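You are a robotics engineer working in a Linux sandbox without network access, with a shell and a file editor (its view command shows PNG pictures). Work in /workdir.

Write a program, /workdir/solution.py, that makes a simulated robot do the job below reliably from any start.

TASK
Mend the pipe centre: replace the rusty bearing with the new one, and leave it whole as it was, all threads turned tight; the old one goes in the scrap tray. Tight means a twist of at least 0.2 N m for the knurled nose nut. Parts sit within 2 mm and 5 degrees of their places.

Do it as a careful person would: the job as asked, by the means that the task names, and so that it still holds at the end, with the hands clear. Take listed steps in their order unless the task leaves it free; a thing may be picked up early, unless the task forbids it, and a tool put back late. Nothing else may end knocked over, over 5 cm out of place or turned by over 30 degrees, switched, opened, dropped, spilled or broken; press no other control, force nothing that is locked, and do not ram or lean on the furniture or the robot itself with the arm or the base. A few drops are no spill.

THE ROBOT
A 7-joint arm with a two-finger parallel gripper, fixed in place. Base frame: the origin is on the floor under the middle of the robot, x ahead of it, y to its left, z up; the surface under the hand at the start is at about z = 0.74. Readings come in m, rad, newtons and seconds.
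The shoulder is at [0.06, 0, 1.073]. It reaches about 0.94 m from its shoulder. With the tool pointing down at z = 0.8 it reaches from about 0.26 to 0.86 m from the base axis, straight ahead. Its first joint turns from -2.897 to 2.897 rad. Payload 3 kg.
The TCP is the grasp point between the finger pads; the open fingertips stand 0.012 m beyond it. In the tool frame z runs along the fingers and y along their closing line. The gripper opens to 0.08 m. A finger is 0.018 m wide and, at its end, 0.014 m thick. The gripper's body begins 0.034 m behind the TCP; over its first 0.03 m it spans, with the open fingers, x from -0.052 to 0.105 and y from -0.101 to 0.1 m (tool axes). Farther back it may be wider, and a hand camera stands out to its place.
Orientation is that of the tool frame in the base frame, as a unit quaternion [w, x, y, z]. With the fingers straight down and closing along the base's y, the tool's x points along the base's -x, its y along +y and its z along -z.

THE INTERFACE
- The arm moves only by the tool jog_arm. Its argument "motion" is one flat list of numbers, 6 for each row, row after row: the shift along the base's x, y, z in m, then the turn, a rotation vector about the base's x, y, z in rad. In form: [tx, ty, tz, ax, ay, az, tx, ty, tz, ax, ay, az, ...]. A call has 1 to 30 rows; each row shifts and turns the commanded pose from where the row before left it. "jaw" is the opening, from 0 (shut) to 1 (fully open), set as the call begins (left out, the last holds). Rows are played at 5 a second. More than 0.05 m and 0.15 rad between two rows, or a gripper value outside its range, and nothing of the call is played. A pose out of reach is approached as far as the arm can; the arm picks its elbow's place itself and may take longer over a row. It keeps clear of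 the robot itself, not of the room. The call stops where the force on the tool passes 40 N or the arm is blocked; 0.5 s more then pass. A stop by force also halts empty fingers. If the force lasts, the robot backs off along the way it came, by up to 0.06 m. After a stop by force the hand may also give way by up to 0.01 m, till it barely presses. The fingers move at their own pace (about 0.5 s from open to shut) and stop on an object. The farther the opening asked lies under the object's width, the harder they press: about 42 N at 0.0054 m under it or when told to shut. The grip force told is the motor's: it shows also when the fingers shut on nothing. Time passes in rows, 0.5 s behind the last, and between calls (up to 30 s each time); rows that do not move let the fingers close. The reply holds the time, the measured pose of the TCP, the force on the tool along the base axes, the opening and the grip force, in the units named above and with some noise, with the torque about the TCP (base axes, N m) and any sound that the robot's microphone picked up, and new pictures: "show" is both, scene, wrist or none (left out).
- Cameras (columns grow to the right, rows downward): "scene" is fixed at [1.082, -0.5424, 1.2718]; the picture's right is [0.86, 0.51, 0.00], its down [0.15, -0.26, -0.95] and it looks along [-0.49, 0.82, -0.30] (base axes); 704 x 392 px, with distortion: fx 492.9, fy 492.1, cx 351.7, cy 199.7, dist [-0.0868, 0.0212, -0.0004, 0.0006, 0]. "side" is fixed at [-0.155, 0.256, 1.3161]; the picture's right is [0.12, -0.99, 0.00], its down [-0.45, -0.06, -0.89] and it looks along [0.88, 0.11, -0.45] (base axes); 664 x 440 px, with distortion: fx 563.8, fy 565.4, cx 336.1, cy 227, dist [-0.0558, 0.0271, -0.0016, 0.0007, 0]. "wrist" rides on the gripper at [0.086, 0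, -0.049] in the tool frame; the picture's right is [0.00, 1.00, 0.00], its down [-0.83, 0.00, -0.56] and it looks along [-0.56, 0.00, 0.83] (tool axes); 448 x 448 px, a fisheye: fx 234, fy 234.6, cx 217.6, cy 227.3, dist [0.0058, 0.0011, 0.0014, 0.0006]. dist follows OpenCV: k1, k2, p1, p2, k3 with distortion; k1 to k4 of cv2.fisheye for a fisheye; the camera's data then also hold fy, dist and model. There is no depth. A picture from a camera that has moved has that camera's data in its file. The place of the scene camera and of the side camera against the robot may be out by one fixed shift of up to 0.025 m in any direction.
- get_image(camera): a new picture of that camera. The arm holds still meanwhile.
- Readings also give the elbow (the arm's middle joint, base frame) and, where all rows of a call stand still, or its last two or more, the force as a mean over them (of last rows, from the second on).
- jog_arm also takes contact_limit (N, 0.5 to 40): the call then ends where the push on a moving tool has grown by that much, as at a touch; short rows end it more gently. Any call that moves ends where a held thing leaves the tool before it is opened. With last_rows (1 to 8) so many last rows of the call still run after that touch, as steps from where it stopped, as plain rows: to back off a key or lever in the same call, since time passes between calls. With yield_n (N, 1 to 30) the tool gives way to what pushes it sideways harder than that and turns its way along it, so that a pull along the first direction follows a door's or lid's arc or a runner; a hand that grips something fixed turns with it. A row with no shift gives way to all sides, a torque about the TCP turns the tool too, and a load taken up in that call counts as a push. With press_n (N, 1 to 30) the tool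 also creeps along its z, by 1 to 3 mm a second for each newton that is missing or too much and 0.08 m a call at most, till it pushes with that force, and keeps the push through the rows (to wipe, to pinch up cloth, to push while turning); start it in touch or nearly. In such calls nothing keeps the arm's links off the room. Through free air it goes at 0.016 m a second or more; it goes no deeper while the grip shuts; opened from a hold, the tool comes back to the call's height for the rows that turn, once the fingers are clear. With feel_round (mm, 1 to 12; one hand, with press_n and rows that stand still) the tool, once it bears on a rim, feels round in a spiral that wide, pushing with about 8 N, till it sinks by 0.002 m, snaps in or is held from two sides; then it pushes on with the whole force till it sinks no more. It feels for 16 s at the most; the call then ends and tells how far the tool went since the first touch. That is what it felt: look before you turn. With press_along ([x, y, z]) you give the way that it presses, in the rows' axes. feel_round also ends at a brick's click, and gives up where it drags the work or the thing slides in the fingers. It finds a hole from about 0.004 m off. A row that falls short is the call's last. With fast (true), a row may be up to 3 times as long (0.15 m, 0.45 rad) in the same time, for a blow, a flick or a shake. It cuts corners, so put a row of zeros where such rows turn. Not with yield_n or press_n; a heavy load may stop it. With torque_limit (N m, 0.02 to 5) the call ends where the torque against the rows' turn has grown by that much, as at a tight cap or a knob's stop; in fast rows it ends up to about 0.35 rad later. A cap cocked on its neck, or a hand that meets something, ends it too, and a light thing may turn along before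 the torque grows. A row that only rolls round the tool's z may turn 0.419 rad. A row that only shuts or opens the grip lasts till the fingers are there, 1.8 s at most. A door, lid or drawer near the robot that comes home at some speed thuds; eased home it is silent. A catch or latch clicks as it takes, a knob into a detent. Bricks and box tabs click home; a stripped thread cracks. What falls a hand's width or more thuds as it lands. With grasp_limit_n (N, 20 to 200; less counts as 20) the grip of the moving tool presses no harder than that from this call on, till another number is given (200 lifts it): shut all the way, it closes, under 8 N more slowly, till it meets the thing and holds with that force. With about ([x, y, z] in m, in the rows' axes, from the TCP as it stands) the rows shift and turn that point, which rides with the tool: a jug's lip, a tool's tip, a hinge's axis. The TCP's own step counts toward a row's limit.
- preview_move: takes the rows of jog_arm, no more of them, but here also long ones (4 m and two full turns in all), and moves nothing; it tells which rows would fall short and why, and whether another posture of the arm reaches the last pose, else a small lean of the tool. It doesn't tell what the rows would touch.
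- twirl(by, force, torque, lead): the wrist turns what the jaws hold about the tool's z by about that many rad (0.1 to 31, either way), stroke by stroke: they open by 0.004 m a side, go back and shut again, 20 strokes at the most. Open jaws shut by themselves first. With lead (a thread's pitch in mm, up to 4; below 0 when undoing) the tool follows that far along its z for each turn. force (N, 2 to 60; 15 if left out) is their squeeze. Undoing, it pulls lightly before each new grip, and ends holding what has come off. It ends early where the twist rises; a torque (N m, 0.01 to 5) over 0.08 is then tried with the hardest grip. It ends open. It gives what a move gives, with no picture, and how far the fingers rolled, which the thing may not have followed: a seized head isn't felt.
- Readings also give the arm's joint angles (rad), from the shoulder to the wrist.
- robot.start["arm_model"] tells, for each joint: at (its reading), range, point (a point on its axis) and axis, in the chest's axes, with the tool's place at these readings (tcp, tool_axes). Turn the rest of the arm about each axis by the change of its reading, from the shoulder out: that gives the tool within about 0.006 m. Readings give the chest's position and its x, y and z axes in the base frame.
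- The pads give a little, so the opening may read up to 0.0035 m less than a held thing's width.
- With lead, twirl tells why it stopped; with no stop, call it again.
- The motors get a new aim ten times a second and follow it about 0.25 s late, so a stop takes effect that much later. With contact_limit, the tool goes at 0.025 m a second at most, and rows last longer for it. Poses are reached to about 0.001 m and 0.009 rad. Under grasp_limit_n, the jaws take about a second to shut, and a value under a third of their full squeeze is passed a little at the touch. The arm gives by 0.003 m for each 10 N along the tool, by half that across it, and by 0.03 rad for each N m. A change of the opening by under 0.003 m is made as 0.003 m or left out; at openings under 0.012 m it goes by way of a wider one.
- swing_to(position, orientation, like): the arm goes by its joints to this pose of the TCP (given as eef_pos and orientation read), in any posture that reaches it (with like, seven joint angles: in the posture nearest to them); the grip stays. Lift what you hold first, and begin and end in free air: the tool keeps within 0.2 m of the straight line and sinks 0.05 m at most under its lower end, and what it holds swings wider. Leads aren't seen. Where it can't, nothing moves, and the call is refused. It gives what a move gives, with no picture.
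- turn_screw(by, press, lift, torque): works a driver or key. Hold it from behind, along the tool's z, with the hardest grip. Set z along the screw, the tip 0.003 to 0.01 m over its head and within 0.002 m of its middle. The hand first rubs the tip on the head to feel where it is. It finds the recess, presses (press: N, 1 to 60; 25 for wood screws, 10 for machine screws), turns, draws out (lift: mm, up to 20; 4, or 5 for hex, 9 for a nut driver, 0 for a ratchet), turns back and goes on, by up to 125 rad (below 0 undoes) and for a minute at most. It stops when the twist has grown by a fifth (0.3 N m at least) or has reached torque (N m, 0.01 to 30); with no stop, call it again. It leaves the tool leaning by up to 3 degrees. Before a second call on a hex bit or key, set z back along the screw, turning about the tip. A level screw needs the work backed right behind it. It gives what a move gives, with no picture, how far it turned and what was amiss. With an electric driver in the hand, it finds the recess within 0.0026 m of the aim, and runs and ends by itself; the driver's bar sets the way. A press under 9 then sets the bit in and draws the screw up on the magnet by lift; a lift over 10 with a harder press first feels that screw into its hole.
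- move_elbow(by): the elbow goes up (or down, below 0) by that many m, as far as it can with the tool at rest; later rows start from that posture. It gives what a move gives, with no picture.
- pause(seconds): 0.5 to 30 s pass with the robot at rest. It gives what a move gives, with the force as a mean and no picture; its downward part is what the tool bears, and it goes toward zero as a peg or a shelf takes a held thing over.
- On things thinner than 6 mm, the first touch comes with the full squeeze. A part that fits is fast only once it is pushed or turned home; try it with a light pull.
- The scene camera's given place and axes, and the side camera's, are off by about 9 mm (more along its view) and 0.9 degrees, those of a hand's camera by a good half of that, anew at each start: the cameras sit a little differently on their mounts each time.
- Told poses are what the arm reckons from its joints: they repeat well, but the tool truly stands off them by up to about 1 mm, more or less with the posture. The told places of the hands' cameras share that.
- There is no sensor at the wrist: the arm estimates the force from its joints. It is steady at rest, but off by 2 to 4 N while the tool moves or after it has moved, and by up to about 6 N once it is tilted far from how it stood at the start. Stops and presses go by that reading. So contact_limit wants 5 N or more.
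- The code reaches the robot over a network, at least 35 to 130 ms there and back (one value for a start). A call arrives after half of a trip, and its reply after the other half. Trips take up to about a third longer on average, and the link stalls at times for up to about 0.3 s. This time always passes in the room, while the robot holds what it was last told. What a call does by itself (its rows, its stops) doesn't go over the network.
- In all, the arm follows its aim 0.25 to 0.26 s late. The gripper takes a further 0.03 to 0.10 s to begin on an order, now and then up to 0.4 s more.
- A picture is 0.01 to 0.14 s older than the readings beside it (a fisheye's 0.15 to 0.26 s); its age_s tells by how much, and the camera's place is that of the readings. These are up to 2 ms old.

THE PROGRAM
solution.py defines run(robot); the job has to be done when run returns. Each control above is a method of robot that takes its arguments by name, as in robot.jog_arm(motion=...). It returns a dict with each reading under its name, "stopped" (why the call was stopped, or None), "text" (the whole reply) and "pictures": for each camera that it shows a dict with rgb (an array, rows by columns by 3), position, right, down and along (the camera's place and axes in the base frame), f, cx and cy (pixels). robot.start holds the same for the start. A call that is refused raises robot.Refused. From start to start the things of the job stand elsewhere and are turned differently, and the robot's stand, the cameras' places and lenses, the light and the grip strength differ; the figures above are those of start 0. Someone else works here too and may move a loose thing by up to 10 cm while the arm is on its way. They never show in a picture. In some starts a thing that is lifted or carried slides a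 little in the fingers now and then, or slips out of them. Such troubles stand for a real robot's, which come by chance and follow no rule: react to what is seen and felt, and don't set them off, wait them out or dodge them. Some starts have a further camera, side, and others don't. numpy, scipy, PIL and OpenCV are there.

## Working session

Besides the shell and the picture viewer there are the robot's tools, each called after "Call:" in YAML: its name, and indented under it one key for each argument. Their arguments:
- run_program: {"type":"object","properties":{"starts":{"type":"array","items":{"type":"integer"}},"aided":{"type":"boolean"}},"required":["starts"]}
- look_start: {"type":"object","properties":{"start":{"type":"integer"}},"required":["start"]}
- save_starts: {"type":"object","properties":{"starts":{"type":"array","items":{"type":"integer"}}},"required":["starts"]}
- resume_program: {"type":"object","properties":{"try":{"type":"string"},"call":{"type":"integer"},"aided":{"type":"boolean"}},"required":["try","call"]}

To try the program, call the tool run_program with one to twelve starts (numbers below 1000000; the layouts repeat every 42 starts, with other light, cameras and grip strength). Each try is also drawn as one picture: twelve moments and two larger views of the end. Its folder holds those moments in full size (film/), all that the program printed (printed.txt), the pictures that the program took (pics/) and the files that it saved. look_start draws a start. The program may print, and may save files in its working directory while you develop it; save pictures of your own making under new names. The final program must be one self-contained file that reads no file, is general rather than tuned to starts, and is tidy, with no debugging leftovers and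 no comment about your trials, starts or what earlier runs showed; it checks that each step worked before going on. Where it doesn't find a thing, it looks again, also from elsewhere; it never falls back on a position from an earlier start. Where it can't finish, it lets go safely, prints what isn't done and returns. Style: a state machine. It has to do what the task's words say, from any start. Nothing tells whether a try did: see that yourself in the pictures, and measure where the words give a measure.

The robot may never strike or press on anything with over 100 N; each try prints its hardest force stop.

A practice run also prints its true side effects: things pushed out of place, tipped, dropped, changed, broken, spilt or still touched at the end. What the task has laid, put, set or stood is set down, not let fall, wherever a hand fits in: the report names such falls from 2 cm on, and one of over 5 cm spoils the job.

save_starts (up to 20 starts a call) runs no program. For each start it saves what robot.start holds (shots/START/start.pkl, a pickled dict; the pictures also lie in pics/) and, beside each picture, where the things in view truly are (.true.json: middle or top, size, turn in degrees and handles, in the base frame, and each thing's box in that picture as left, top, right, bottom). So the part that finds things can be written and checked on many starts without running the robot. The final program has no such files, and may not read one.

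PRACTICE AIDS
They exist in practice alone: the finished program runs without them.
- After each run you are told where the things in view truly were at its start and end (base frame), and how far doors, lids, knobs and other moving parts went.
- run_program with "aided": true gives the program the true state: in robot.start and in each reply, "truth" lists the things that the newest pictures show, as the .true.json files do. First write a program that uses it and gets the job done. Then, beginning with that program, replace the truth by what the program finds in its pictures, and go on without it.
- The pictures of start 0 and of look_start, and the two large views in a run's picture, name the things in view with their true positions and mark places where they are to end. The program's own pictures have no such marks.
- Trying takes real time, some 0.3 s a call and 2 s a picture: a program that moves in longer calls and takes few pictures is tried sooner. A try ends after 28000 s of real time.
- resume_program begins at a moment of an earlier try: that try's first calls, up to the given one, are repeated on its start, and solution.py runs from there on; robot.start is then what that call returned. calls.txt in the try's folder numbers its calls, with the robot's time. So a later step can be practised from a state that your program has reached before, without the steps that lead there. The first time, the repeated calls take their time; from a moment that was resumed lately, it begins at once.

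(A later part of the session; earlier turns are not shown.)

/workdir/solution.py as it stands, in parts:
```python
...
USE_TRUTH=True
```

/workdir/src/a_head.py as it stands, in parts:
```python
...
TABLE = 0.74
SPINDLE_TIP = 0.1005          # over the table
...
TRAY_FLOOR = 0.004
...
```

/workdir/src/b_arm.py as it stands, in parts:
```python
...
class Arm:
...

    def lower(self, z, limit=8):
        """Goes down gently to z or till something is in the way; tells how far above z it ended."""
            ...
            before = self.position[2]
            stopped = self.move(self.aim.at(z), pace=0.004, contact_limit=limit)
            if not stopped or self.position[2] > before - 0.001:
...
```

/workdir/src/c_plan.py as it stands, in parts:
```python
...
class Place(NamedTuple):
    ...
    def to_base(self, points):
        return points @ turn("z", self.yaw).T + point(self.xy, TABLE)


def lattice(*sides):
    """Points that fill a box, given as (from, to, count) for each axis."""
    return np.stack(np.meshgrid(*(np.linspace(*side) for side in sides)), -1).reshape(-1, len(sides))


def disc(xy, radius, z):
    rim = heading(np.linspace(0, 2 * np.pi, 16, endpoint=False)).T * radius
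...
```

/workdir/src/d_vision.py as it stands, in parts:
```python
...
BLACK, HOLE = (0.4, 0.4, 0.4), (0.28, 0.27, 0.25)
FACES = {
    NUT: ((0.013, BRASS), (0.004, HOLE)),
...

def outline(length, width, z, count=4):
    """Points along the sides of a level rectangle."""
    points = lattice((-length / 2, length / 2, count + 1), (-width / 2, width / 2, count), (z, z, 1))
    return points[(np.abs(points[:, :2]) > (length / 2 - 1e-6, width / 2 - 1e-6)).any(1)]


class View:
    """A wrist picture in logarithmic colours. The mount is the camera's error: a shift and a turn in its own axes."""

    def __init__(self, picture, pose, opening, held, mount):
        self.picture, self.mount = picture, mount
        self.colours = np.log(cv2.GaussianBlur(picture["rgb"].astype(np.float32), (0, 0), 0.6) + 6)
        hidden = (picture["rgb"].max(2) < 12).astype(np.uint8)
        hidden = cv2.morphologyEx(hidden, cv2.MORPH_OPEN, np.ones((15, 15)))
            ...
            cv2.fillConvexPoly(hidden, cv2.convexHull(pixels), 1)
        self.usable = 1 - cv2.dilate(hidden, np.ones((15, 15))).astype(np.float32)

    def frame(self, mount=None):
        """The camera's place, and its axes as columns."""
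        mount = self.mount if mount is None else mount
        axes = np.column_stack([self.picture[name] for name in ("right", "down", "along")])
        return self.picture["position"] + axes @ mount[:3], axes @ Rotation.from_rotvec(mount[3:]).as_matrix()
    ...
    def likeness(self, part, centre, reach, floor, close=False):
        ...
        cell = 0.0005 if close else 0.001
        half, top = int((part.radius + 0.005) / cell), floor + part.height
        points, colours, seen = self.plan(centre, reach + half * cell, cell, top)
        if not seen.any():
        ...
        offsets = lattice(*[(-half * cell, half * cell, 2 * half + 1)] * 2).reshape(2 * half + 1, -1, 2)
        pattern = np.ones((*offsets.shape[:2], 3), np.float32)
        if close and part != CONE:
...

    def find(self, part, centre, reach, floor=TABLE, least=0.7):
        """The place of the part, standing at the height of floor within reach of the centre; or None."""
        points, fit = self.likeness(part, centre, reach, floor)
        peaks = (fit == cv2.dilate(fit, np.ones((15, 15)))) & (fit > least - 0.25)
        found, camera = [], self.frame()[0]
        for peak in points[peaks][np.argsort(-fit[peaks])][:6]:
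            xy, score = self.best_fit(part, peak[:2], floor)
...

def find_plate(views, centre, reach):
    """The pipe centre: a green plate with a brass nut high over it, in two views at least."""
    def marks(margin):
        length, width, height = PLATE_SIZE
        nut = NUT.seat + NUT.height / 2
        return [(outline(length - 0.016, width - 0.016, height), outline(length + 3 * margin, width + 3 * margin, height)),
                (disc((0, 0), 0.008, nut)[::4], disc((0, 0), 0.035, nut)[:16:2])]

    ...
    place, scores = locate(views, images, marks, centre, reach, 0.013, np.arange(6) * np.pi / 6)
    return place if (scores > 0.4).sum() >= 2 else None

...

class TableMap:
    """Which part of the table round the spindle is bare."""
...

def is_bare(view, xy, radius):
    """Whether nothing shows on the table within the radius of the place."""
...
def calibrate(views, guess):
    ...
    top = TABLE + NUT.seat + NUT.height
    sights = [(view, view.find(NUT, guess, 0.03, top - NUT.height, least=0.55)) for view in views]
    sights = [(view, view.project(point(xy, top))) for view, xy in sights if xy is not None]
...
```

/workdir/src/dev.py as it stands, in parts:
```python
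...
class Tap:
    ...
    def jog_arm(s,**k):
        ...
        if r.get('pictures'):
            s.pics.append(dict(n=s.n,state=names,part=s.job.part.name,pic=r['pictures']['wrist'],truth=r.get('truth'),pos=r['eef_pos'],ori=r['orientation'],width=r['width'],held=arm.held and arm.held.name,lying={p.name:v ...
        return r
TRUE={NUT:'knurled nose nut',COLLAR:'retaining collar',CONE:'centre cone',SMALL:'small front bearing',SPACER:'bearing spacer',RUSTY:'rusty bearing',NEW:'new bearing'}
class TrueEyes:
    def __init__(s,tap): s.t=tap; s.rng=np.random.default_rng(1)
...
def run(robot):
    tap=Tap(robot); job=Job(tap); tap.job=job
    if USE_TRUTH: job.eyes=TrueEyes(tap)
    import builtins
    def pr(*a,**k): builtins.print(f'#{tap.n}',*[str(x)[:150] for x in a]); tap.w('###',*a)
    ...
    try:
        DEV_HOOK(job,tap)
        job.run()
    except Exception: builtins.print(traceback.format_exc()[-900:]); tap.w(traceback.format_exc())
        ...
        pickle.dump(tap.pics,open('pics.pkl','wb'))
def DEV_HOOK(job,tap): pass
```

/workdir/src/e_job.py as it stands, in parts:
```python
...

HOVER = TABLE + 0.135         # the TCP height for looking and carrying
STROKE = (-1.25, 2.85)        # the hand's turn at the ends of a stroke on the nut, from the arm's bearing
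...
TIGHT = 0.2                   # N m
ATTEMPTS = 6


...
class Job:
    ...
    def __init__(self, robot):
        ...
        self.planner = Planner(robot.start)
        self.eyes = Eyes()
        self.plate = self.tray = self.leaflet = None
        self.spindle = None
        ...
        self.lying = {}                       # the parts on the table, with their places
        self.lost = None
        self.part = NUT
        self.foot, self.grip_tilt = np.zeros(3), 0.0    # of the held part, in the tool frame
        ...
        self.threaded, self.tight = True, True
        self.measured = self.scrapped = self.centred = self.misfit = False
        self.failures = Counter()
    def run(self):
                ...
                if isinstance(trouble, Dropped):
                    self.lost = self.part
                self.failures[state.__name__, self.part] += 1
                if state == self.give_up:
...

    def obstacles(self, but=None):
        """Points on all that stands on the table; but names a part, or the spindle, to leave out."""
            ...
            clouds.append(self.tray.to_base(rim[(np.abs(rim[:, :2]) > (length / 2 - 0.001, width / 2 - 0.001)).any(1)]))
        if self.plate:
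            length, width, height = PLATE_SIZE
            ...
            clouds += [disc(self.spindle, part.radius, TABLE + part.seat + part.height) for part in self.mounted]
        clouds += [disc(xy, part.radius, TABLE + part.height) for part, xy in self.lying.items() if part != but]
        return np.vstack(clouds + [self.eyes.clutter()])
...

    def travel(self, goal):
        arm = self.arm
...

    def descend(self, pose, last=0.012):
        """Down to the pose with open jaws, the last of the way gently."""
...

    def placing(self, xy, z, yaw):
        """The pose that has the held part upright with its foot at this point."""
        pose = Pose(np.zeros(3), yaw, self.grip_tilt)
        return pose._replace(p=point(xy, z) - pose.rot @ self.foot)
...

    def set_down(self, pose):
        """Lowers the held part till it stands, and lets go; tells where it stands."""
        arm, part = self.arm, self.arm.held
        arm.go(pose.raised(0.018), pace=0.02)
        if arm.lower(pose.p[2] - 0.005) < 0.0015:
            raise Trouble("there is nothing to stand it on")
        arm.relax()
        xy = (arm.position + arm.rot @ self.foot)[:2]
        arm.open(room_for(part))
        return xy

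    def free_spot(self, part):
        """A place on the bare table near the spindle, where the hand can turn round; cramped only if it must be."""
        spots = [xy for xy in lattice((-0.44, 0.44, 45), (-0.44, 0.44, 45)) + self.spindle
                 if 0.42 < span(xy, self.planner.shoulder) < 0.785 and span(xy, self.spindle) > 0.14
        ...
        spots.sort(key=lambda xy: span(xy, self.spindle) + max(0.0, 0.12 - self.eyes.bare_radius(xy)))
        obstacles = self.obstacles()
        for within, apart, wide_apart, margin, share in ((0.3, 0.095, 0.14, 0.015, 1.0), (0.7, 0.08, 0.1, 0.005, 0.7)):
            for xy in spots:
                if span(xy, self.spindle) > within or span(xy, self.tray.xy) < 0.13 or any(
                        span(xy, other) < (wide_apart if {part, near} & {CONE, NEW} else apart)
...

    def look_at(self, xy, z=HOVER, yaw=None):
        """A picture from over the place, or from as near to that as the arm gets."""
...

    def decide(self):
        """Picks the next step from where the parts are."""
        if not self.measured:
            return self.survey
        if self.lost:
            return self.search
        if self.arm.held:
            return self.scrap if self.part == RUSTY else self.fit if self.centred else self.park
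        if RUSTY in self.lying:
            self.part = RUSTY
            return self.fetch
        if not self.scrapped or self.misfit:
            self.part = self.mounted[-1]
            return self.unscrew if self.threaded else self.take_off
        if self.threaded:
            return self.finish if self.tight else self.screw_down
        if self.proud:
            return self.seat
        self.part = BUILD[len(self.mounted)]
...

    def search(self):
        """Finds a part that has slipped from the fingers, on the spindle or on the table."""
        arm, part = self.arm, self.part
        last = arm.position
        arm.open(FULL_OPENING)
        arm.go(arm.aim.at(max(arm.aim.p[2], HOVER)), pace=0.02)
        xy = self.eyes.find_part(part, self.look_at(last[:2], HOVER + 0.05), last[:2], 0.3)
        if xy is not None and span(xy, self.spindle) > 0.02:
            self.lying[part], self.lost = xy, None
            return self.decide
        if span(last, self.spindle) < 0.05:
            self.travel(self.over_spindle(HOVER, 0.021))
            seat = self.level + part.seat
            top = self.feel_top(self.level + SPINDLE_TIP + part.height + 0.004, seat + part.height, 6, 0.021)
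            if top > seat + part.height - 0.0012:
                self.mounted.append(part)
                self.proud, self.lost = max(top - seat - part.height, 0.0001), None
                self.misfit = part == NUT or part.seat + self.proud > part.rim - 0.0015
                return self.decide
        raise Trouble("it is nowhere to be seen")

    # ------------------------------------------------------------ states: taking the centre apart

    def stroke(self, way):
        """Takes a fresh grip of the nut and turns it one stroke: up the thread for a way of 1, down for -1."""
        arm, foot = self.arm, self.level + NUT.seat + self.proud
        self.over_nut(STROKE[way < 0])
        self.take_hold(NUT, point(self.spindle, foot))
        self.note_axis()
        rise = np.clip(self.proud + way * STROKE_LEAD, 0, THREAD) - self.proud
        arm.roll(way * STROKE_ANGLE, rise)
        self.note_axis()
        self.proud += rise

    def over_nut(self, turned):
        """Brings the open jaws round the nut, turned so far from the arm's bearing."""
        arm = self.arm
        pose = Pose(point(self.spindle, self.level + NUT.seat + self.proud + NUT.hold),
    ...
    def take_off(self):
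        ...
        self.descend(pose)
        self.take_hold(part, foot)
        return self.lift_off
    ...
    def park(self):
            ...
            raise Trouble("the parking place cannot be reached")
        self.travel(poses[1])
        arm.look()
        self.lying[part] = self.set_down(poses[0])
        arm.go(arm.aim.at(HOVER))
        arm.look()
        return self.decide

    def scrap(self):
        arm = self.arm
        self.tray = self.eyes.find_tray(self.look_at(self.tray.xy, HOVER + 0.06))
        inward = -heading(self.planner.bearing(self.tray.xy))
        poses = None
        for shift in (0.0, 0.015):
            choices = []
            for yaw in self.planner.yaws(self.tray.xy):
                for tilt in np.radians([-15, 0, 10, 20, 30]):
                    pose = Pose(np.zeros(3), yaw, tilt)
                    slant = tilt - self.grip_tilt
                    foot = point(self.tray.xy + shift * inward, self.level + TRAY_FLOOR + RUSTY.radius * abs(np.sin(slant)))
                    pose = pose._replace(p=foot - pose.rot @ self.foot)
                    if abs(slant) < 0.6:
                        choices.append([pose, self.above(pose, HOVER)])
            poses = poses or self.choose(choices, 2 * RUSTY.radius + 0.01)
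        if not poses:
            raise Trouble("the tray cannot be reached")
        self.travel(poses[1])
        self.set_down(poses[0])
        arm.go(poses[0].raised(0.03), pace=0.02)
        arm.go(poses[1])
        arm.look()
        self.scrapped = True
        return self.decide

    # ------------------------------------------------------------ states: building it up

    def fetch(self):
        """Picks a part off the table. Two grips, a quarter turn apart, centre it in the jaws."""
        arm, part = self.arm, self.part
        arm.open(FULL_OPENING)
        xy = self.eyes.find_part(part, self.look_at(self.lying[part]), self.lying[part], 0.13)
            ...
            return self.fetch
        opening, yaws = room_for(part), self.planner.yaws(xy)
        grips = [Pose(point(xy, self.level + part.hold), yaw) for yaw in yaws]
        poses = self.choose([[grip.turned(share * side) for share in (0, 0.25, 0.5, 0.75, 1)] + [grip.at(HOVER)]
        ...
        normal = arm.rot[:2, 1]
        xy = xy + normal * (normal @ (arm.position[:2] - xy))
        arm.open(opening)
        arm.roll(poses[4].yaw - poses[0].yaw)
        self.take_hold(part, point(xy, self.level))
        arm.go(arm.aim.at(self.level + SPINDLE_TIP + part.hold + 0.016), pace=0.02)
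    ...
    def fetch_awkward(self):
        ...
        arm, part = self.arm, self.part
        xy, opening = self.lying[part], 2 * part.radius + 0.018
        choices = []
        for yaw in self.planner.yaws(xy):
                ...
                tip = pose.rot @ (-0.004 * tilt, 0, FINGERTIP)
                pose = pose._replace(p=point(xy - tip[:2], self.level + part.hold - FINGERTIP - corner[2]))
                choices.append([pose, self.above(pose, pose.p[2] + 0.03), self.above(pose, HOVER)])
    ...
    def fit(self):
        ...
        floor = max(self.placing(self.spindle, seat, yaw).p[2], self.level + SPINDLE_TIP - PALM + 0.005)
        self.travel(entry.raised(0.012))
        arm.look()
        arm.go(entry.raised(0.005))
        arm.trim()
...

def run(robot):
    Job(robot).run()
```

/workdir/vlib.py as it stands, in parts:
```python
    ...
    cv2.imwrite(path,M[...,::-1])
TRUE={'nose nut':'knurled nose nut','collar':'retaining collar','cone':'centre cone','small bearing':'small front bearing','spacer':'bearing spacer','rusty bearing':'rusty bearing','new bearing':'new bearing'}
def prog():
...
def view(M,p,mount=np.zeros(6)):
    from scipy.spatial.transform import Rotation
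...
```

View /workdir/pics/m.png

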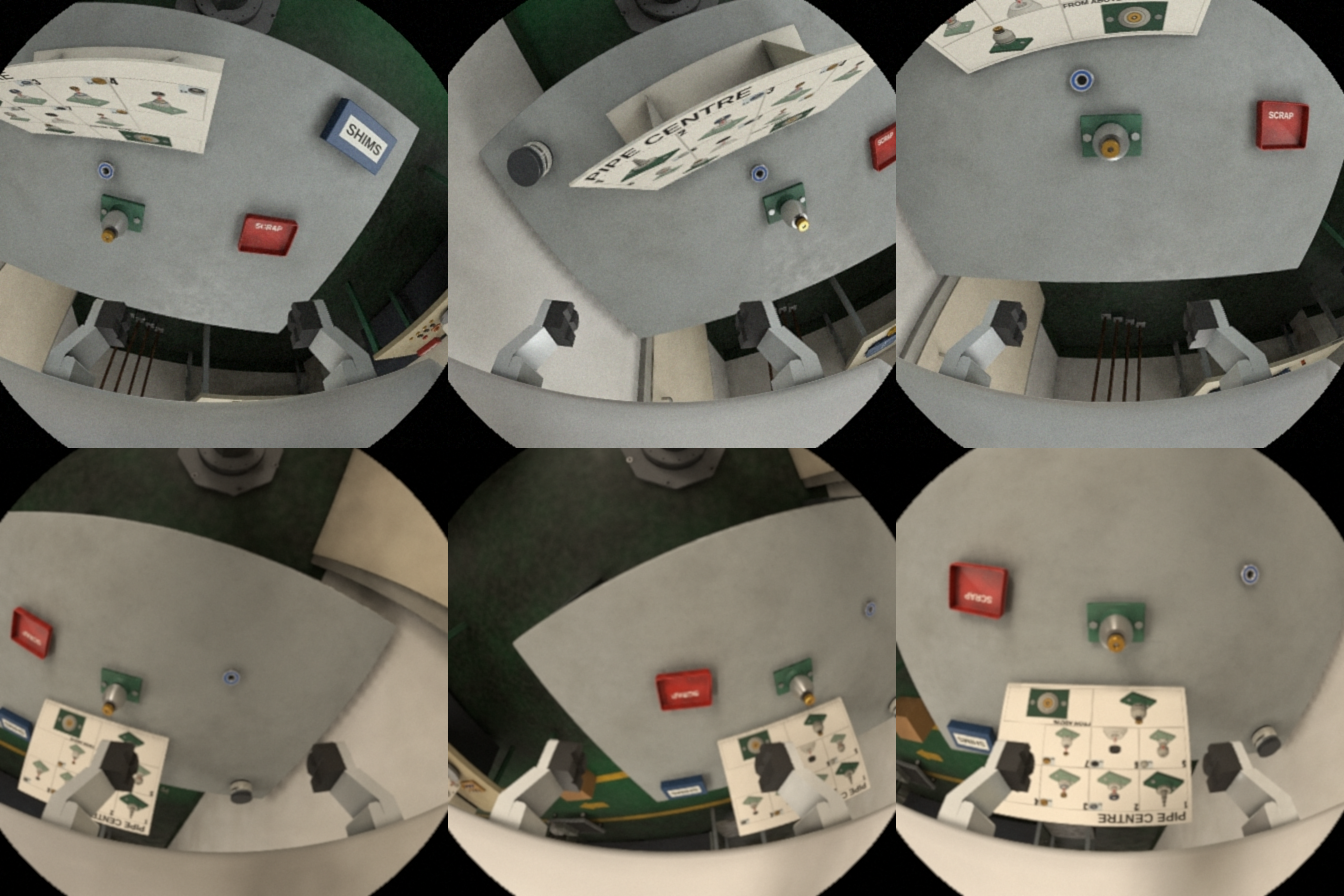

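```bash
cd /workdir && cp -r src src_bak1 && python3 - <<'E'
import re
def sub(path,old,new,cnt=1):
    s=open(path).read(); assert s.count(old)>=1,(path,old[:60]); open(path,'w').write(s.replace(old,new) if cnt==0 else s.replace(old,new,cnt))
def between(path,a,b,new):
    s=open(path).read(); i=s.index(a); j=s.index(b,i) if b else len(s); open(path,'w').write(s[:i]+new+s[j:])
H,A,C,D,J=['src/%s.py'%n for n in('a_head','b_arm','c_plan','d_vision','e_job')]
sub(H,"from scipy.spatial.transform","from scipy.spatial import cKDTree\nfrom scipy.spatial.transform")
# ---- arm
sub(A,'''    def lower(self, z, limit=8):''','''    def lower(self, z, limit=8, pace=0.004):''')
sub(A,"pace=0.004, contact_limit=limit","pace=pace, contact_limit=limit")
# ---- plan
sub(C,'''        return points @ turn("z", self.yaw).T + point(self.xy, TABLE)
''','''        return points @ turn("z", self.yaw).T + point(self.xy, TABLE)

    def covers(self, xy, size):
        """Whether the point lies on the thing, which is of this length and width."""
        return (np.abs(turn("z", -self.yaw)[:2, :2] @ (xy - self.xy)) < np.array(size[:2]) / 2).all()
''')
sub(C,'''def disc(xy''','''def outline(length, width, z, count=4):
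    """Points along the sides of a level rectangle."""
    points = lattice((-length / 2, length / 2, count + 1), (-width / 2, width / 2, count), (z, z, 1))
    return points[(np.abs(points[:, :2]) > (length / 2 - 1e-6, width / 2 - 1e-6)).any(1)]


def disc(xy''')
# ---- vision
between(D,"def outline(","class View","")
sub(D,'''        self.colours = np.log(cv2.GaussianBlur(picture["rgb"].astype(np.float32), (0, 0), 0.6) + 6)
''','')
sub(D,'''        self.usable = 1 - cv2.dilate(hidden, np.ones((15, 15))).astype(np.float32)
''','''        self.usable = 1 - cv2.dilate(hidden, np.ones((15, 15))).astype(np.float32)
        self.colours = np.log(cv2.GaussianBlur(picture["rgb"].astype(np.float32), (0, 0), 0.6) + 6)
        shown = self.colours[self.usable > 0]
        pale = shown[shown.mean(1) >= np.median(shown.mean(1))]
        self.colours -= np.median(pale - pale.mean(1, keepdims=True), axis=0)
''')
sub(D,"A wrist picture in logarithmic colours. The mount is the camera's error: a shift and a turn in its own axes.","A wrist picture in balanced, logarithmic colours; mount is the camera's error, a shift and a turn in its axes.")
sub(D,'''        nut = NUT.seat + NUT.height / 2
        return [(outline(length - 0.016, width - 0.016, height), outline(length + 3 * margin, width + 3 * margin, height)),
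''','''        beside_bolts = lattice((0.008 - length / 2, length / 2 - 0.008, 6), (0.008 - width / 2, width / 2 - 0.008, 2),
                               (height, height, 1))
        nut = NUT.seat + NUT.height / 2
        return [(beside_bolts, outline(length + 3 * margin, width + 3 * margin, height)),
''')
between(D,"class TableMap","def is_bare",'''def find_clutter(views, centre):
    """Places round the centre that do not show as bare table in two views."""
    votes = 0
    for view in views:
        table = view.table_colour(centre, 0.16)
        points, colours, seen = view.plan(centre, 0.5, 0.005, TABLE)
        if table is not None:
            change = cv2.blur(colours, (2, 2)) - table
            shade = change.mean(2)
            votes = votes + (seen & (-0.5 < shade) & (shade < 0.3) & (np.ptp(change, axis=2) < 0.12))
    covered = cv2.morphologyEx(np.uint8(np.broadcast_to(votes, seen.shape) < 2), cv2.MORPH_OPEN, np.ones((3, 3)))
    return points[::3, ::3, :2][covered[::3, ::3] > 0]


''')
# ---- job
sub(J,'''HOVER = TABLE + 0.135 ''','''LOOKOUT = TABLE + 0.42        # the TCP height for the survey, well over the leaflet
HOVER = TABLE + 0.135 ''')
sub(J,'''        self.eyes = Eyes()
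''','''        self.mount = np.zeros(6)              # the wrist camera's error, shared by all views
        self.overviews = []
        self.clutter = np.zeros((0, 2))       # places where the table is not bare
''')
between(J,"    def obstacles(","        if self.plate:",'''    def obstacles(self, but=None, clutter=True):
        """Points on all that stands on the table; but names a part, or the spindle, to leave out."""
        clouds = [np.array([[0.0, 0.0, -1.0]])]
        if clutter:
            clouds.append(np.insert(self.clutter, 2, TABLE + CLUTTER_HEIGHT, axis=1))
        if self.leaflet:
            clouds.append(self.leaflet.to_base(leaflet_points()))
        if self.tray:
            clouds.append(self.tray.to_base(outline(*TRAY_SIZE, count=12)))
''')
between(J,"        clouds += [disc(xy, part.radius, TABLE + part.height)","    def travel(",'''        clouds += [disc(xy, part.radius, self.ground(xy) + part.height)
                   for part, xy in self.lying.items() if part != but]
        return np.vstack(clouds)

    def ground(self, xy):
        """The height of what a part stands on at this place."""
        if self.plate.covers(xy, PLATE_SIZE):
            return self.level + PLATE_SIZE[2]
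        return self.level + (TRAY_FLOOR if self.tray and self.tray.covers(xy, TRAY_SIZE) else 0.0)

    def choose(self, choices, opening, but=None):
        """The best of the choices that keeps off the clutter too, or else off the known things."""
        def best(clutter):
            return self.planner.best(choices, self.obstacles(but, clutter), opening, self.arm.aim.yaw, self.arm.held)

        return best(True) or best(False)

''')
sub(J,"def descend(self, pose, last=0.012):","def descend(self, pose, last=0.035):")
between(J,"    def set_down(","    def free_spot(",'''    def set_down(self, pose):
        """Lowers the held part till it stands, or the hand is at the pose's limit, and lets go; tells where it is."""
        arm, part = self.arm, self.arm.held
        arm.go(pose.raised(0.04), pace=0.02)
        if arm.lower(pose.p[2] + 0.008) > 0.003:
            raise Trouble("something is in the way")
        arm.lower(pose.p[2] - 0.004, pace=0.0015)
        arm.relax()
        xy = (arm.position + arm.rot @ self.foot)[:2]
        arm.open(room_for(part))
        return xy

''')
between(J,"        spots = [xy for xy in lattice","        obstacles = self.obstacles()",'''        spots = lattice((-0.44, 0.44, 45), (-0.44, 0.44, 45)) + self.spindle
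        rooms = cKDTree(np.vstack([self.clutter, self.planner.shoulder[:2]])).query(spots)[0]
        order = np.argsort(np.linalg.norm(spots - self.spindle, axis=1) + np.maximum(0.0, 0.12 - rooms))
        spots = [xy for xy, room in zip(spots[order], rooms[order])
                 if 0.42 < span(xy, self.planner.shoulder) < 0.785 and span(xy, self.spindle) > 0.14 and room > 0.06]
''')
between(J,"    def look_at(","    def decide(",'''    def view(self):
        arm = self.arm
        return View(arm.look(), arm.pose, arm.opening, arm.held, self.mount)

    def look_at(self, xy, z=HOVER):
        """A view from over the place, or from as near to that as the arm gets."""
        for height in (z, z + 0.05, z + 0.12, z + 0.22):
            poses = self.choose([[self.above(Pose(point(xy, 0), yaw), height)] for yaw in self.planner.yaws(xy)],
                                FULL_OPENING)
            if poses:
                self.travel(poses[0])
                break
        return self.view()

    def look_out(self, bearing, distance):
        """Swings the hand round the robot, high over everything, and adds the view from there to the overviews."""
        arm, planner = self.arm, self.planner
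        start = planner.bearing(arm.aim.p)
        for angle in np.linspace(start, bearing, int(abs(bearing - start) / 0.65) + 2)[1:]:
            arm.go(planner.within_reach(Pose(planner.polar(angle, distance, LOOKOUT), angle)))
        self.overviews.append(self.view())

    def spot(self, view, part, centre, reach):
        """Where the part lies in the view, within reach of the centre; or None."""
        taken = [xy for other, xy in self.lying.items() if other != part] + [self.spindle]
        xy = view.find(part, centre, reach, self.ground(centre), taken)
        if xy is not None and self.ground(xy) != self.ground(centre):
            xy = view.find(part, xy, 0.02, self.ground(xy), taken)
        return xy

    # ------------------------------------------------------------ states: finding things

    def survey(self):
        """Sweeps the table till the pipe centre shows, then views that from both sides and from above."""
        arm, planner = self.arm, self.planner
        arm.open(FULL_OPENING)
        arm.go(self.above(arm.aim, LOOKOUT))
        self.overviews, again = [], self.failures["survey", NUT] + self.failures["measure", NUT]
        start, distance = planner.bearing(arm.position), 0.44 - 0.03 * (again % 2)
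        for bearing in sorted(SWEEP + 0.1 * (again % 3), key=lambda bearing: abs(bearing - start)):
            self.look_out(bearing, distance)
            plate = find_plate(self.overviews, planner.shoulder[:2], 0.9, least_views=2)
            if plate:
                break
        else:
            raise Trouble("the pipe centre is not in sight")
        bearing = planner.bearing(plate.xy)
        side = 0.35 if planner.bearing(arm.position) > bearing else -0.35
        self.look_out(bearing + side, distance)
        self.look_out(bearing - side, distance)
        self.look_out(bearing, span(plate.xy, planner.shoulder))
        self.plate = find_plate(self.overviews, plate.xy, 0.4, least_views=3)
        if not self.plate:
            raise Trouble("the pipe centre is not in sight")
        self.spindle, self.leaflet = self.plate.xy, find_leaflet(self.overviews, self.plate.xy)
        return self.measure

    def measure(self):
        """Finds the spindle's axis from close by, and the height of the nut by touch."""
        top, bearing = NUT.seat + NUT.height, self.planner.bearing(self.spindle)
        views = []
        for height, yaw in ((0.12, 0.0), (0.045, 0.0), (0.045, 2.6), (0.045, 1.2), (0.045, STROKE[0])):
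            self.travel(self.above(Pose(point(self.spindle, 0), bearing + yaw), TABLE + top + height))
            views.append(self.view())
        self.spindle, self.mount[:] = calibrate(views, self.spindle)
        felt = self.feel_top(TABLE + top + 0.012, TABLE + top - 0.004, 8, 0.014)
        if abs(felt - top - TABLE) > 0.004:
            raise Trouble("the nut is not where it was seen")
        self.level = felt - top
        return self.chart

    def chart(self):
        """With the camera's error known, reads from the overviews where everything stands."""
        views, spindle = self.overviews, self.spindle
        self.plate, self.leaflet = self.plate._replace(xy=spindle), find_leaflet(views, spindle)
        self.tray = find_tray(views, spindle, 0.6)
        new = find_blue_ring(views, spindle, 0.5)
        if new is None:
            self.lost, self.last_seen = NEW, spindle
        else:
            self.lying[NEW] = new
        clutter = find_clutter(views, spindle)
        unknown = cKDTree(self.obstacles(clutter=False)[:, :2]).query(clutter)[0] > 0.035
        self.clutter = np.array([xy for xy in clutter[unknown] if self.ground(xy) == self.level
                                 and 0.3 < span(xy, self.planner.shoulder) < 1.0]).reshape(-1, 2)
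        self.charted = True
        return self.decide

''')
sub(J,"if not self.measured:","if not self.charted:")
sub(J,"self.measured = self.scrapped","self.charted = self.scrapped")
sub(J,"        self.lost = None\n","        self.lost = self.last_seen = None     # a part that has to be searched for, and where\n")
sub(J,"                    self.lost = self.part\n","                    self.lost, self.last_seen = self.part, self.arm.position[:2]\n")
sub(J,"ATTEMPTS = 6\n","SWEEP = np.array([-0.7, -0.1, 0.5, 1.1, 1.6])    # bearings to look out from\nCLUTTER_HEIGHT = 0.04\nATTEMPTS = 6\n")
sub(D,'''def find_plate(views, centre, reach):
    """The pipe centre: a green plate with a brass nut high over it, in two views at least."""''','''def find_plate(views, centre, reach, least_views):
    """The pipe centre: a green plate with a brass nut high over it."""''')
sub(D,"(scores > 0.4).sum() >= 2","(scores > 0.35).sum() >= least_views")
sub(D,'''    def find(self, part, centre, reach, floor=TABLE, least=0.7):
        """The place of the part, standing at the height of floor within reach of the centre; or None."""''','''    def find(self, part, centre, reach, floor, taken=(), least=0.62):
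        """The place of the part, standing on the floor within reach of the centre and off the taken places; or None."""''')
sub(D,'''        found, camera = [], self.frame()[0]
''','''        for xy in taken:
            peaks &= np.linalg.norm(points[..., :2] - xy, axis=2) > 0.02
        found, camera = [], self.frame()[0]
''')
E
python3 - <<'E'
import json,glob
T={}
for f in glob.glob('/workdir/shots/*/pics/*.true.json'):
    d=json.load(open(f)); d=d if isinstance(d,list) else d.get('things') or list(d.values())[0]
    for t in d: T[t['name']]=t
for k,t in T.items(): print(k,t['size'],t.get('foot_top_z'))
E
grep -n "eyes" src/e_job.py
```

```text
new bearing [0.04, 0.04, 0.012] [0.74, 0.752]
centre cone [0.058, 0.058, 0.041] [0.782, 0.823]
retaining collar [0.028, 0.028, 0.008] [0.824, 0.832]
knurled nose nut [0.026, 0.026, 0.012] [0.832, 0.844]
centre scrap [0.124, 0.094] None
shim case [0.16, 0.1, 0.035] [0.74, 0.775]
leaflet [0.42, 0.193, 0.265] [0.74, 1.005]
scrap tray [0.13, 0.1, 0.025] [0.74, 0.765]
303:        xy = self.eyes.find_part(part, self.look_at(last[:2], HOVER + 0.05), last[:2], 0.3)
415:        self.tray = self.eyes.find_tray(self.look_at(self.tray.xy, HOVER + 0.06))
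445:        xy = self.eyes.find_part(part, self.look_at(self.lying[part]), self.lying[part], 0.13)
```

```bash
cd /workdir && cat > ed.py <<'E'
def sub(path,old,new,cnt=1):
    s=open(path).read(); assert s.count(old)>=1,(path,old[:60]); open(path,'w').write(s.replace(old,new) if cnt==0 else s.replace(old,new,cnt))
def between(path,a,b,new):
    s=open(path).read(); i=s.index(a); j=s.index(b,i) if b else len(s); open(path,'w').write(s[:i]+new+s[j:])
H,A,C,D,J,V=['/workdir/src/%s.py'%n for n in('a_head','b_arm','c_plan','d_vision','e_job','dev')]
E
python3 - <<'E'
from ed import *
between(J,"    def ground(","    def choose(",'''    def ground(self, xy):
        """How high over the table a part stands at this place."""
        if self.plate.covers(xy, PLATE_SIZE):
            return PLATE_SIZE[2]
        return TRAY_FLOOR if self.tray and self.tray.covers(xy, TRAY_SIZE) else 0.0

''')
sub(J,"disc(xy, part.radius, self.ground(xy) + part.height)","disc(xy, part.radius, TABLE + self.ground(xy) + part.height)")
sub(J,"if self.ground(xy) == self.level","if not self.ground(xy)")
sub(J,"self.lost, self.last_seen = NEW, spindle","self.lost, self.last_seen = NEW, spindle - 0.15 * heading(self.planner.bearing(spindle))")
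sub(J,"span(xy, self.tray.xy) < 0.13 or any(","self.tray and span(xy, self.tray.xy) < 0.13 or any(")
sub(J,'''    def spot(self, view''','''    def viewpoints(self, centre):
        """Places to look from: the centre, then a ring round the spindle, the nearest first."""
        ring = self.spindle + 0.24 * heading(self.planner.bearing(self.spindle) + np.arange(1, 8) * np.pi / 4).T
        return [centre, *sorted(ring, key=lambda xy: span(xy, centre))]

    def spot(self, view''')
sub(J,'''    # ------------------------------------------------------------ states: finding things
''','''    def confirm(self, view, xy, reach):
        """Notes where the view shows the part of this step; if it does not, the part is lost."""
        self.lying.pop(self.part, None)
        found = self.spot(view, self.part, xy, reach)
        if found is None:
            self.lost, self.last_seen = self.part, xy
            raise Trouble("it is not where it should lie")
        self.lying[self.part] = found
        return found

    # ------------------------------------------------------------ states: finding things
''')
between(J,"        if self.lost:\n            return self.search","        if not self.scrapped or self.misfit:",'''        if self.lost:
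            self.part = self.lost
            return self.search
        if not self.tray:
            return self.search_tray
        if self.arm.held:
            return self.scrap if self.part == RUSTY else self.fit if self.centred else self.park
        if RUSTY in self.lying and self.ground(self.lying[RUSTY]) == TRAY_FLOOR:
            del self.lying[RUSTY]
            self.scrapped = True
        if RUSTY in self.lying:
            self.part = RUSTY
            return self.fetch
''')
between(J,"    def search(self):","    # ------------------------------------------------------------ states: taking",'''    def search(self):
        """Finds a part that has slipped from the fingers or is not where it was."""
        arm, part = self.arm, self.part
        for count, place in enumerate(self.viewpoints(self.last_seen)):
            arm.open(FULL_OPENING)
            xy = self.spot(self.look_at(place, HOVER + 0.05), part, place, 0.3)
            if xy is not None:
                xy = self.spot(self.look_at(xy), part, xy, 0.04)
            if xy is not None:
                self.lying[part] = xy
            if xy is not None or count == 0 and span(place, self.spindle) < 0.05 and self.on_spindle():
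                self.lost = None
                return self.decide
        raise Trouble("it is nowhere to be seen")

    def on_spindle(self):
        """Feels whether the lost part has slid down the spindle, and notes how high it stands."""
        part = self.part
        home = self.level + part.seat + part.height
        self.travel(self.over_spindle(HOVER, FULL_OPENING))
        top = self.feel_top(self.level + SPINDLE_TIP + part.height + 0.004, home - 0.002, 6, 0.021)
        self.arm.go(self.arm.aim.at(max(self.arm.aim.p[2], HOVER)))
        if top < home - 0.0012:
            return False
        self.mounted.append(part)
        self.proud = max(top - home, 0.0001)
        self.misfit = part == NUT or part.seat + self.proud > part.rim - 0.0015
        return True

    def search_tray(self):
        for place in self.viewpoints(self.spindle):
            self.tray = find_tray([self.look_at(place, HOVER + 0.12)], self.spindle, 0.6)
            if self.tray:
                return self.decide
        raise Trouble("the scrap tray is nowhere to be seen")

''')
between(J,"        self.travel(poses[1])\n        arm.look()\n        self.lying[part] = self.set_down","    # ------------------------------------------------------------ states: building",'''        self.travel(poses[1])
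        if not is_bare(self.view(), spot, 0.05):
            self.clutter = np.vstack([self.clutter, spot])
            return self.park
        xy = self.set_down(poses[0])
        arm.go(poses[1])
        self.confirm(self.view(), xy, 0.03)
        return self.decide

    def scrap(self):
        arm = self.arm
        self.tray = find_tray([self.look_at(self.tray.xy, HOVER + 0.06)], self.tray.xy, 0.2)
        if not self.tray:
            raise Trouble("the tray is not where it was")
        poses = None
        for shift, fall in ((0.0, 0.0), (0.015, 0.0), (0.0, 0.006), (0.015, 0.006), (0.02, 0.011)):
            poses = poses or self.choose(self.tray_choices(shift, fall), 2 * RUSTY.radius + 0.01)
        if not poses:
            raise Trouble("the tray cannot be reached")
        self.travel(poses[1])
        xy = self.set_down(poses[0], 2 * RUSTY.radius + 0.01)
        arm.go(poses[0].raised(0.03), pace=0.02)
        arm.go(poses[1])
        view = self.view()
        self.tray = find_tray([view], self.tray.xy, 0.15)
        self.confirm(view, xy, 0.05)
        return self.decide

    def tray_choices(self, shift, fall):
        """Ways to hold the bearing over the tray's floor, shifted towards the robot, with its rim so far above it."""
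        xy, choices = self.tray.xy - shift * heading(self.planner.bearing(self.tray.xy)), []
        for tilt in np.radians([-15, 0, 10, 20, 30]):
            height = fall + RUSTY.radius * abs(np.sin(tilt - self.grip_tilt))
            if height < 0.015 and abs(tilt - self.grip_tilt) < 0.6:
                poses = [self.placing(xy, self.level + TRAY_FLOOR + height, yaw, tilt) for yaw in self.planner.yaws(xy)]
                choices += [[pose, self.above(pose, HOVER)] for pose in poses]
        return choices

''')
sub(J,'''    def placing(self, xy, z, yaw):
        """The pose that has the held part upright with its foot at this point."""
        pose = Pose(np.zeros(3), yaw, self.grip_tilt)''','''    def placing(self, xy, z, yaw, tilt=None):
        """The pose that has the foot of the held part at this point; with no tilt given, the part is upright."""
        pose = Pose(np.zeros(3), yaw, self.grip_tilt if tilt is None else tilt)''')
sub(J,"xy = self.set_down(poses[0])","xy = self.set_down(poses[0], room_for(part))")
sub(J,'''    def set_down(self, pose):
        """Lowers the held part till it stands, or the hand is at the pose's limit, and lets go; tells where it is."""
        arm, part = self.arm, self.arm.held
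''','''    def set_down(self, pose, opening):
        """Lowers the held part till it stands, or is just past the pose, and lets go; tells where it is."""
        arm = self.arm
''')
sub(J,'''        xy = (arm.position + arm.rot @ self.foot)[:2]
        arm.open(room_for(part))''','''        xy = (arm.position + arm.rot @ self.foot)[:2]
        arm.open(opening)''')
between(J,"        xy = self.eyes.find_part(part, self.look_at(self.lying[part])","        opening, yaws = room_for(part)",'''        known = self.lying[part]
        xy = self.confirm(self.look_at(known), known, 0.13)
        if span(xy, known) > 0.03:
            return self.fetch
        foot = point(xy, self.level + self.ground(xy))
''')
sub(J,"grips = [Pose(point(xy, self.level + part.hold), yaw) for yaw in yaws]","grips = [Pose(foot + part.hold * UP, yaw) for yaw in yaws]")
sub(J,'''        xy = xy + normal * (normal @ (arm.position[:2] - xy))
''','''        foot[:2] += normal * (normal @ (arm.position[:2] - xy))
''')
sub(J,'''        arm.roll(poses[4].yaw - poses[0].yaw)
        self.take_hold(part, point(xy, self.level))''','''        arm.roll(poses[4].yaw - poses[0].yaw)
        self.take_hold(part, foot)''')
sub(J,'''2 * part.radius + 0.018
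        choices = []''','''2 * part.radius + 0.018
        foot, choices = point(xy, self.level + self.ground(xy)), []''')
sub(J,"point(xy - tip[:2], self.level + part.hold - FINGERTIP - corner[2])","point(xy - tip[:2], foot[2] + part.hold - FINGERTIP - corner[2])")
sub(J,"self.take_hold(part, point(xy, self.level))","self.take_hold(part, foot)")
sub(J,"        self.travel(entry.raised(0.012))\n        arm.look()\n","        self.travel(entry.raised(0.012))\n")
# vision: floors are heights over the table
sub(D,"floor + part.height\n","TABLE + floor + part.height\n")
sub(D,"pattern = np.ones((*offsets.shape[:2], 3), np.float32)","pattern = np.full((*offsets.shape[:2], 3), GROUNDS.get(floor, 1.0), np.float32)")
sub(D,"FACES = {","GROUNDS = {TRAY_FLOOR: (1.1, 0.3, 0.28), PLATE_SIZE[2]: (0.35, 0.6, 0.47)}\nFACES = {")
sub(D,"view.find(NUT, guess, 0.03, top - NUT.height, least=0.55)","view.find(NUT, guess, 0.03, NUT.seat, least=0.55)")
sub(D,"standing on the floor within reach of the centre and off the taken places; or None.","standing floor high within reach of the centre and off the taken places; or None.")
# dev
between(V,"class TrueEyes","def run(robot)","")
sub(V,"    if USE_TRUTH: job.eyes=TrueEyes(tap)\n","")
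sub(V,"        DEV_HOOK(job,tap)\n","        watch(job,tap); DEV_HOOK(job,tap)\n")
sub(V,"def DEV_HOOK",'''def watch(job,tap):
    def err(name,xy):
        t=tap.truth.get(name)
        return None if xy is None else 'noT' if not t else np.round((xy-(t.get('centre') or t['top'])[:2])*1000,1)
    spot,chart=job.spot,job.chart
    def spot2(view,part,centre,reach):
        xy=spot(view,part,centre,reach)
        tap.w('   spot',part.name,'err',err(TRUE[part],xy),xy,'' if xy is None else '%.2f'%view.best_fit(part,xy,job.ground(xy))[1],{k:v for k,v in tap.truth.get(TRUE[part],{}).items() if k in('centre','tilt')})
        return xy
    def chart2():
        n=chart()
        tap.chart=' '.join(map(str,['chart: spindle',err(TRUE[NUT],job.spindle),'lvl %.1f'%(1000*(job.level-TABLE)),'tray',job.tray and err('centre scrap',job.tray.xy),'new',err('new bearing',job.lying.get(NEW)),'leaf',job.leaflet and err('leaflet',job.leaflet.xy),'clutter',len(job.clutter),'views',len(job.overviews)]))
        tap.w(tap.chart); return n
    chart2.__name__='chart'; job.spot,job.chart=spot2,chart2
def DEV_HOOK''')
sub(V,"spindle=s.job.spindle))","spindle=s.job.spindle,mount=s.job.mount.copy()))")
E
cat > vt5.py <<'E'
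from vlib import *
import sys
M=prog(); ims=[]
for run in sys.argv[1:]:
    P=load(run); T={}
    for p in P[:9]: T.update(p['T'])
    c=np.array(T['knurled nose nut']['centre'][:2])
    xy,mount=M.calibrate([view(M,p) for p in P if p['state'][0]=='measure'][:5],c)
    S=[p for p in P if p['state'][0]=='scrap']
    if len(S)<2 or 'rusty bearing' not in S[-1]['T']: continue
    o=[run[-7:]]
    for p in (S[0],S[-1]):
        v=view(M,p,mount); t=np.array(T['centre scrap']['top'][:2]); tr=M.find_tray([v],t+.03,.2); o+=['tray',tr and np.round((tr.xy-t)*1000)]
    r=np.array(S[-1]['T']['rusty bearing']['centre'][:2]); f=v.find(M.RUSTY,r+.01,.05,M.TRAY_FLOOR)
    o+=['rusty',None if f is None else np.round((f-r)*1000,1),{q.name[:3]:round(float(v.best_fit(q,r,M.TRAY_FLOOR)[1]),2) for q in M.FACES}]
    tb=v.table_colour(t,.15); _,col,seen=v.plan(t,.04,.002,.744); o+=[np.round(np.exp(np.median(col[seen],0)-tb),2)]
    v0=view(M,P[3],mount); _,col,seen=v0.plan(c,.04,.002,.754); col=col[seen]; col=col[col[:,1]-col[:,0]>.2]; o+=[np.round(np.exp(np.median(col,0)-v0.table_colour(c,.15)),2)]
    print(*o); ims.append(rect(S[-1]['pic'],r,.756,.05,.0005))
mont(ims,6)
E
python3 vt5.py runs/013_* runs/015_*
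```

```text
start19 tray [-3.  5.] tray [-5.  5.] rusty [-1.5  1. ] {'nos': -0.02, 'col': 0.28, 'con': 0.11, 'sma': 0.29, 'spa': 0.54, 'rus': 0.7, 'new': 0.59} [0.92 0.4  0.36] [0.48 0.64 0.56]
start26 tray [-5.  3.] tray [3. 3.] rusty None {'nos': 0.06, 'col': 0.34, 'con': 0.26, 'sma': 0.25, 'spa': 0.55, 'rus': 0.57, 'new': 0.34} [0.84 0.39 0.36] [0.46 0.64 0.55]
_start1 tray [-3.  1.] tray [3. 9.] rusty None {'nos': 0.02, 'col': 0.23, 'con': 0.21, 'sma': 0.26, 'spa': 0.54, 'rus': 0.57, 'new': 0.35} [0.86 0.39 0.35] [0.48 0.64 0.56]
start10 tray [-1.  3.] tray [-3.  5.] rusty [0. 1.] {'nos': -0.04, 'col': 0.3, 'con': 0.1, 'sma': 0.25, 'spa': 0.57, 'rus': 0.65, 'new': 0.41} [0.87 0.46 0.42] [0.4  0.54 0.46]
start12 tray [-3.  5.] tray [1. 3.] rusty None {'nos': 0.04, 'col': 0.28, 'con': 0.11, 'sma': 0.22, 'spa': 0.53, 'rus': 0.55, 'new': 0.33} [0.9  0.38 0.35] [0.44 0.59 0.51]
start16 tray [-3.  3.] tray [-3.  3.] rusty None {'nos': 0.26, 'col': -0.03, 'con': -0.12, 'sma': 0.17, 'spa': 0.05, 'rus': 0.02, 'new': 0.21} [1.12 0.42 0.38] [0.47 0.64 0.56]
start22 tray [3. 3.] tray [9. 3.] rusty None {'nos': 0.04, 'col': 0.29, 'con': 0.16, 'sma': 0.26, 'spa': 0.55, 'rus': 0.59, 'new': 0.35} [0.83 0.36 0.33] [0.48 0.64 0.55]
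start31 tray [-5.  1.] tray [-5. -3.] rusty [-0.5 -1.5] {'nos': 0.04, 'col': 0.32, 'con': 0.09, 'sma': 0.3, 'spa': 0.53, 'rus': 0.65, 'new': 0.47} [0.91 0.39 0.36] [0.47 0.63 0.55]
start36 tray [-1.  7.] tray [5. 9.] rusty None {'nos': 0.07, 'col': 0.32, 'con': 0.25, 'sma': 0.29, 'spa': 0.55, 'rus': 0.59, 'new': 0.35} [0.88 0.38 0.34] [0.45 0.62 0.54]
_start4 tray [-5.  1.] tray [-5.  1.] rusty None {'nos': -0.03, 'col': 0.24, 'con': 0.22, 'sma': 0.28, 'spa': 0.51, 'rus': 0.6, 'new': 0.44} [0.85 0.35 0.32] [0.45 0.61 0.53]
_start7 tray [-3.  1.] tray [1. 5.] rusty None {'nos': -0.04, 'col': 0.29, 'con': 0.07, 'sma': 0.23, 'spa': 0.54, 'rus': 0.62, 'new': 0.37} [0.9  0.44 0.41] [0.41 0.56 0.48]
_start9 tray [3. 5.] tray [3. 3.] rusty None {'nos': 0.02, 'col': 0.26, 'con': 0.26, 'sma': 0.24, 'spa': 0.54, 'rus': 0.58, 'new': 0.35} [0.87 0.37 0.33] [0.5  0.68 0.58]
```

View /workdir/pics/m.png

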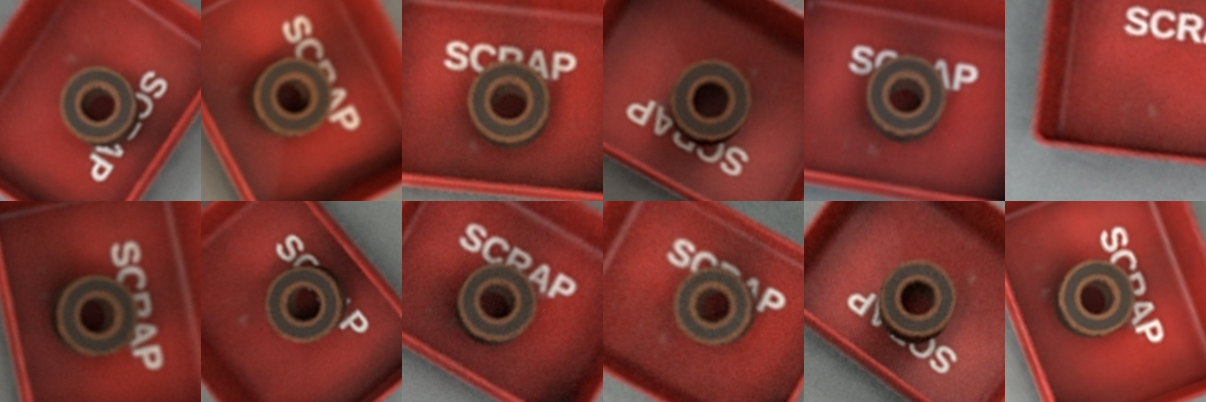

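```bash
cd /workdir && cat > vt6.py <<'E'
from vlib import *
import sys,collections
M=prog(); parts={q.name:q for q in M.FACES}; R=collections.defaultdict(list); ims=[]
for run in sys.argv[1:]:
    P=load(run); T={}
    for p in P[:9]: T.update(p['T'])
    c=np.array(T['knurled nose nut']['centre'][:2])
    xy,mount=M.calibrate([view(M,p) for p in P if p['state'][0]=='measure'][:5],c)
    S=[p for p in P if p['state'][0]=='scrap'][1:2]+[p for p in P if p['state'][0]=='fetch' and p['part']=='nose nut'][:1]
    for p in S:
        part=parts[p['part']]
        if p['held']: continue
        v=view(M,p,mount); r=np.array(p['T'][TRUE[part.name]]['centre'][:2]); fl=M.TRAY_FLOOR if part==M.RUSTY else 0
        r=v.best_fit(part,r,fl)[0]
        pts,col,seen=v.plan(r,.026,.0004,.74+fl+part.height); d=np.linalg.norm(pts[...,:2]-r,axis=2)*1000; tb=v.table_colour(r,.15)
        R[part.name].append([np.median(col[(d>=k)&(d<k+1)],0)-tb for k in range(25)])
        if part==M.NUT: ims.append(rect(p['pic'],r,.752,.025,.00025))
for k,v in R.items():
    print(k); m=np.exp(np.median(v,0))
    for ch in range(3): print(' '.join('%.2f'%x for x in m[:,ch]))
mont(ims,6)
E
python3 vt6.py runs/013_* runs/015_*
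```

```text
rusty bearing
0.38 0.37 0.37 0.37 0.37 0.38 0.39 0.44 0.58 0.73 0.81 0.76 0.63 0.54 0.53 0.54 0.59 0.71 0.79 0.79 0.78 0.79 0.82 0.85 0.87
0.15 0.15 0.16 0.16 0.16 0.17 0.18 0.26 0.39 0.51 0.57 0.55 0.49 0.46 0.45 0.46 0.47 0.52 0.54 0.49 0.40 0.34 0.33 0.33 0.34
0.13 0.14 0.14 0.14 0.15 0.15 0.16 0.20 0.30 0.40 0.46 0.45 0.42 0.41 0.41 0.41 0.41 0.44 0.45 0.40 0.34 0.30 0.30 0.30 0.31
nose nut
0.36 0.36 0.39 0.56 0.84 1.04 1.11 1.12 1.12 1.12 1.11 1.08 0.99 0.90 0.83 0.81 0.81 0.83 0.84 0.87 0.89 0.91 0.93 0.94 0.96
0.28 0.26 0.28 0.41 0.63 0.78 0.83 0.84 0.83 0.84 0.84 0.83 0.80 0.79 0.76 0.78 0.80 0.82 0.84 0.87 0.89 0.91 0.93 0.94 0.96
0.13 0.11 0.10 0.16 0.30 0.38 0.40 0.39 0.38 0.39 0.40 0.44 0.51 0.60 0.71 0.77 0.80 0.82 0.85 0.87 0.89 0.91 0.93 0.94 0.96
```

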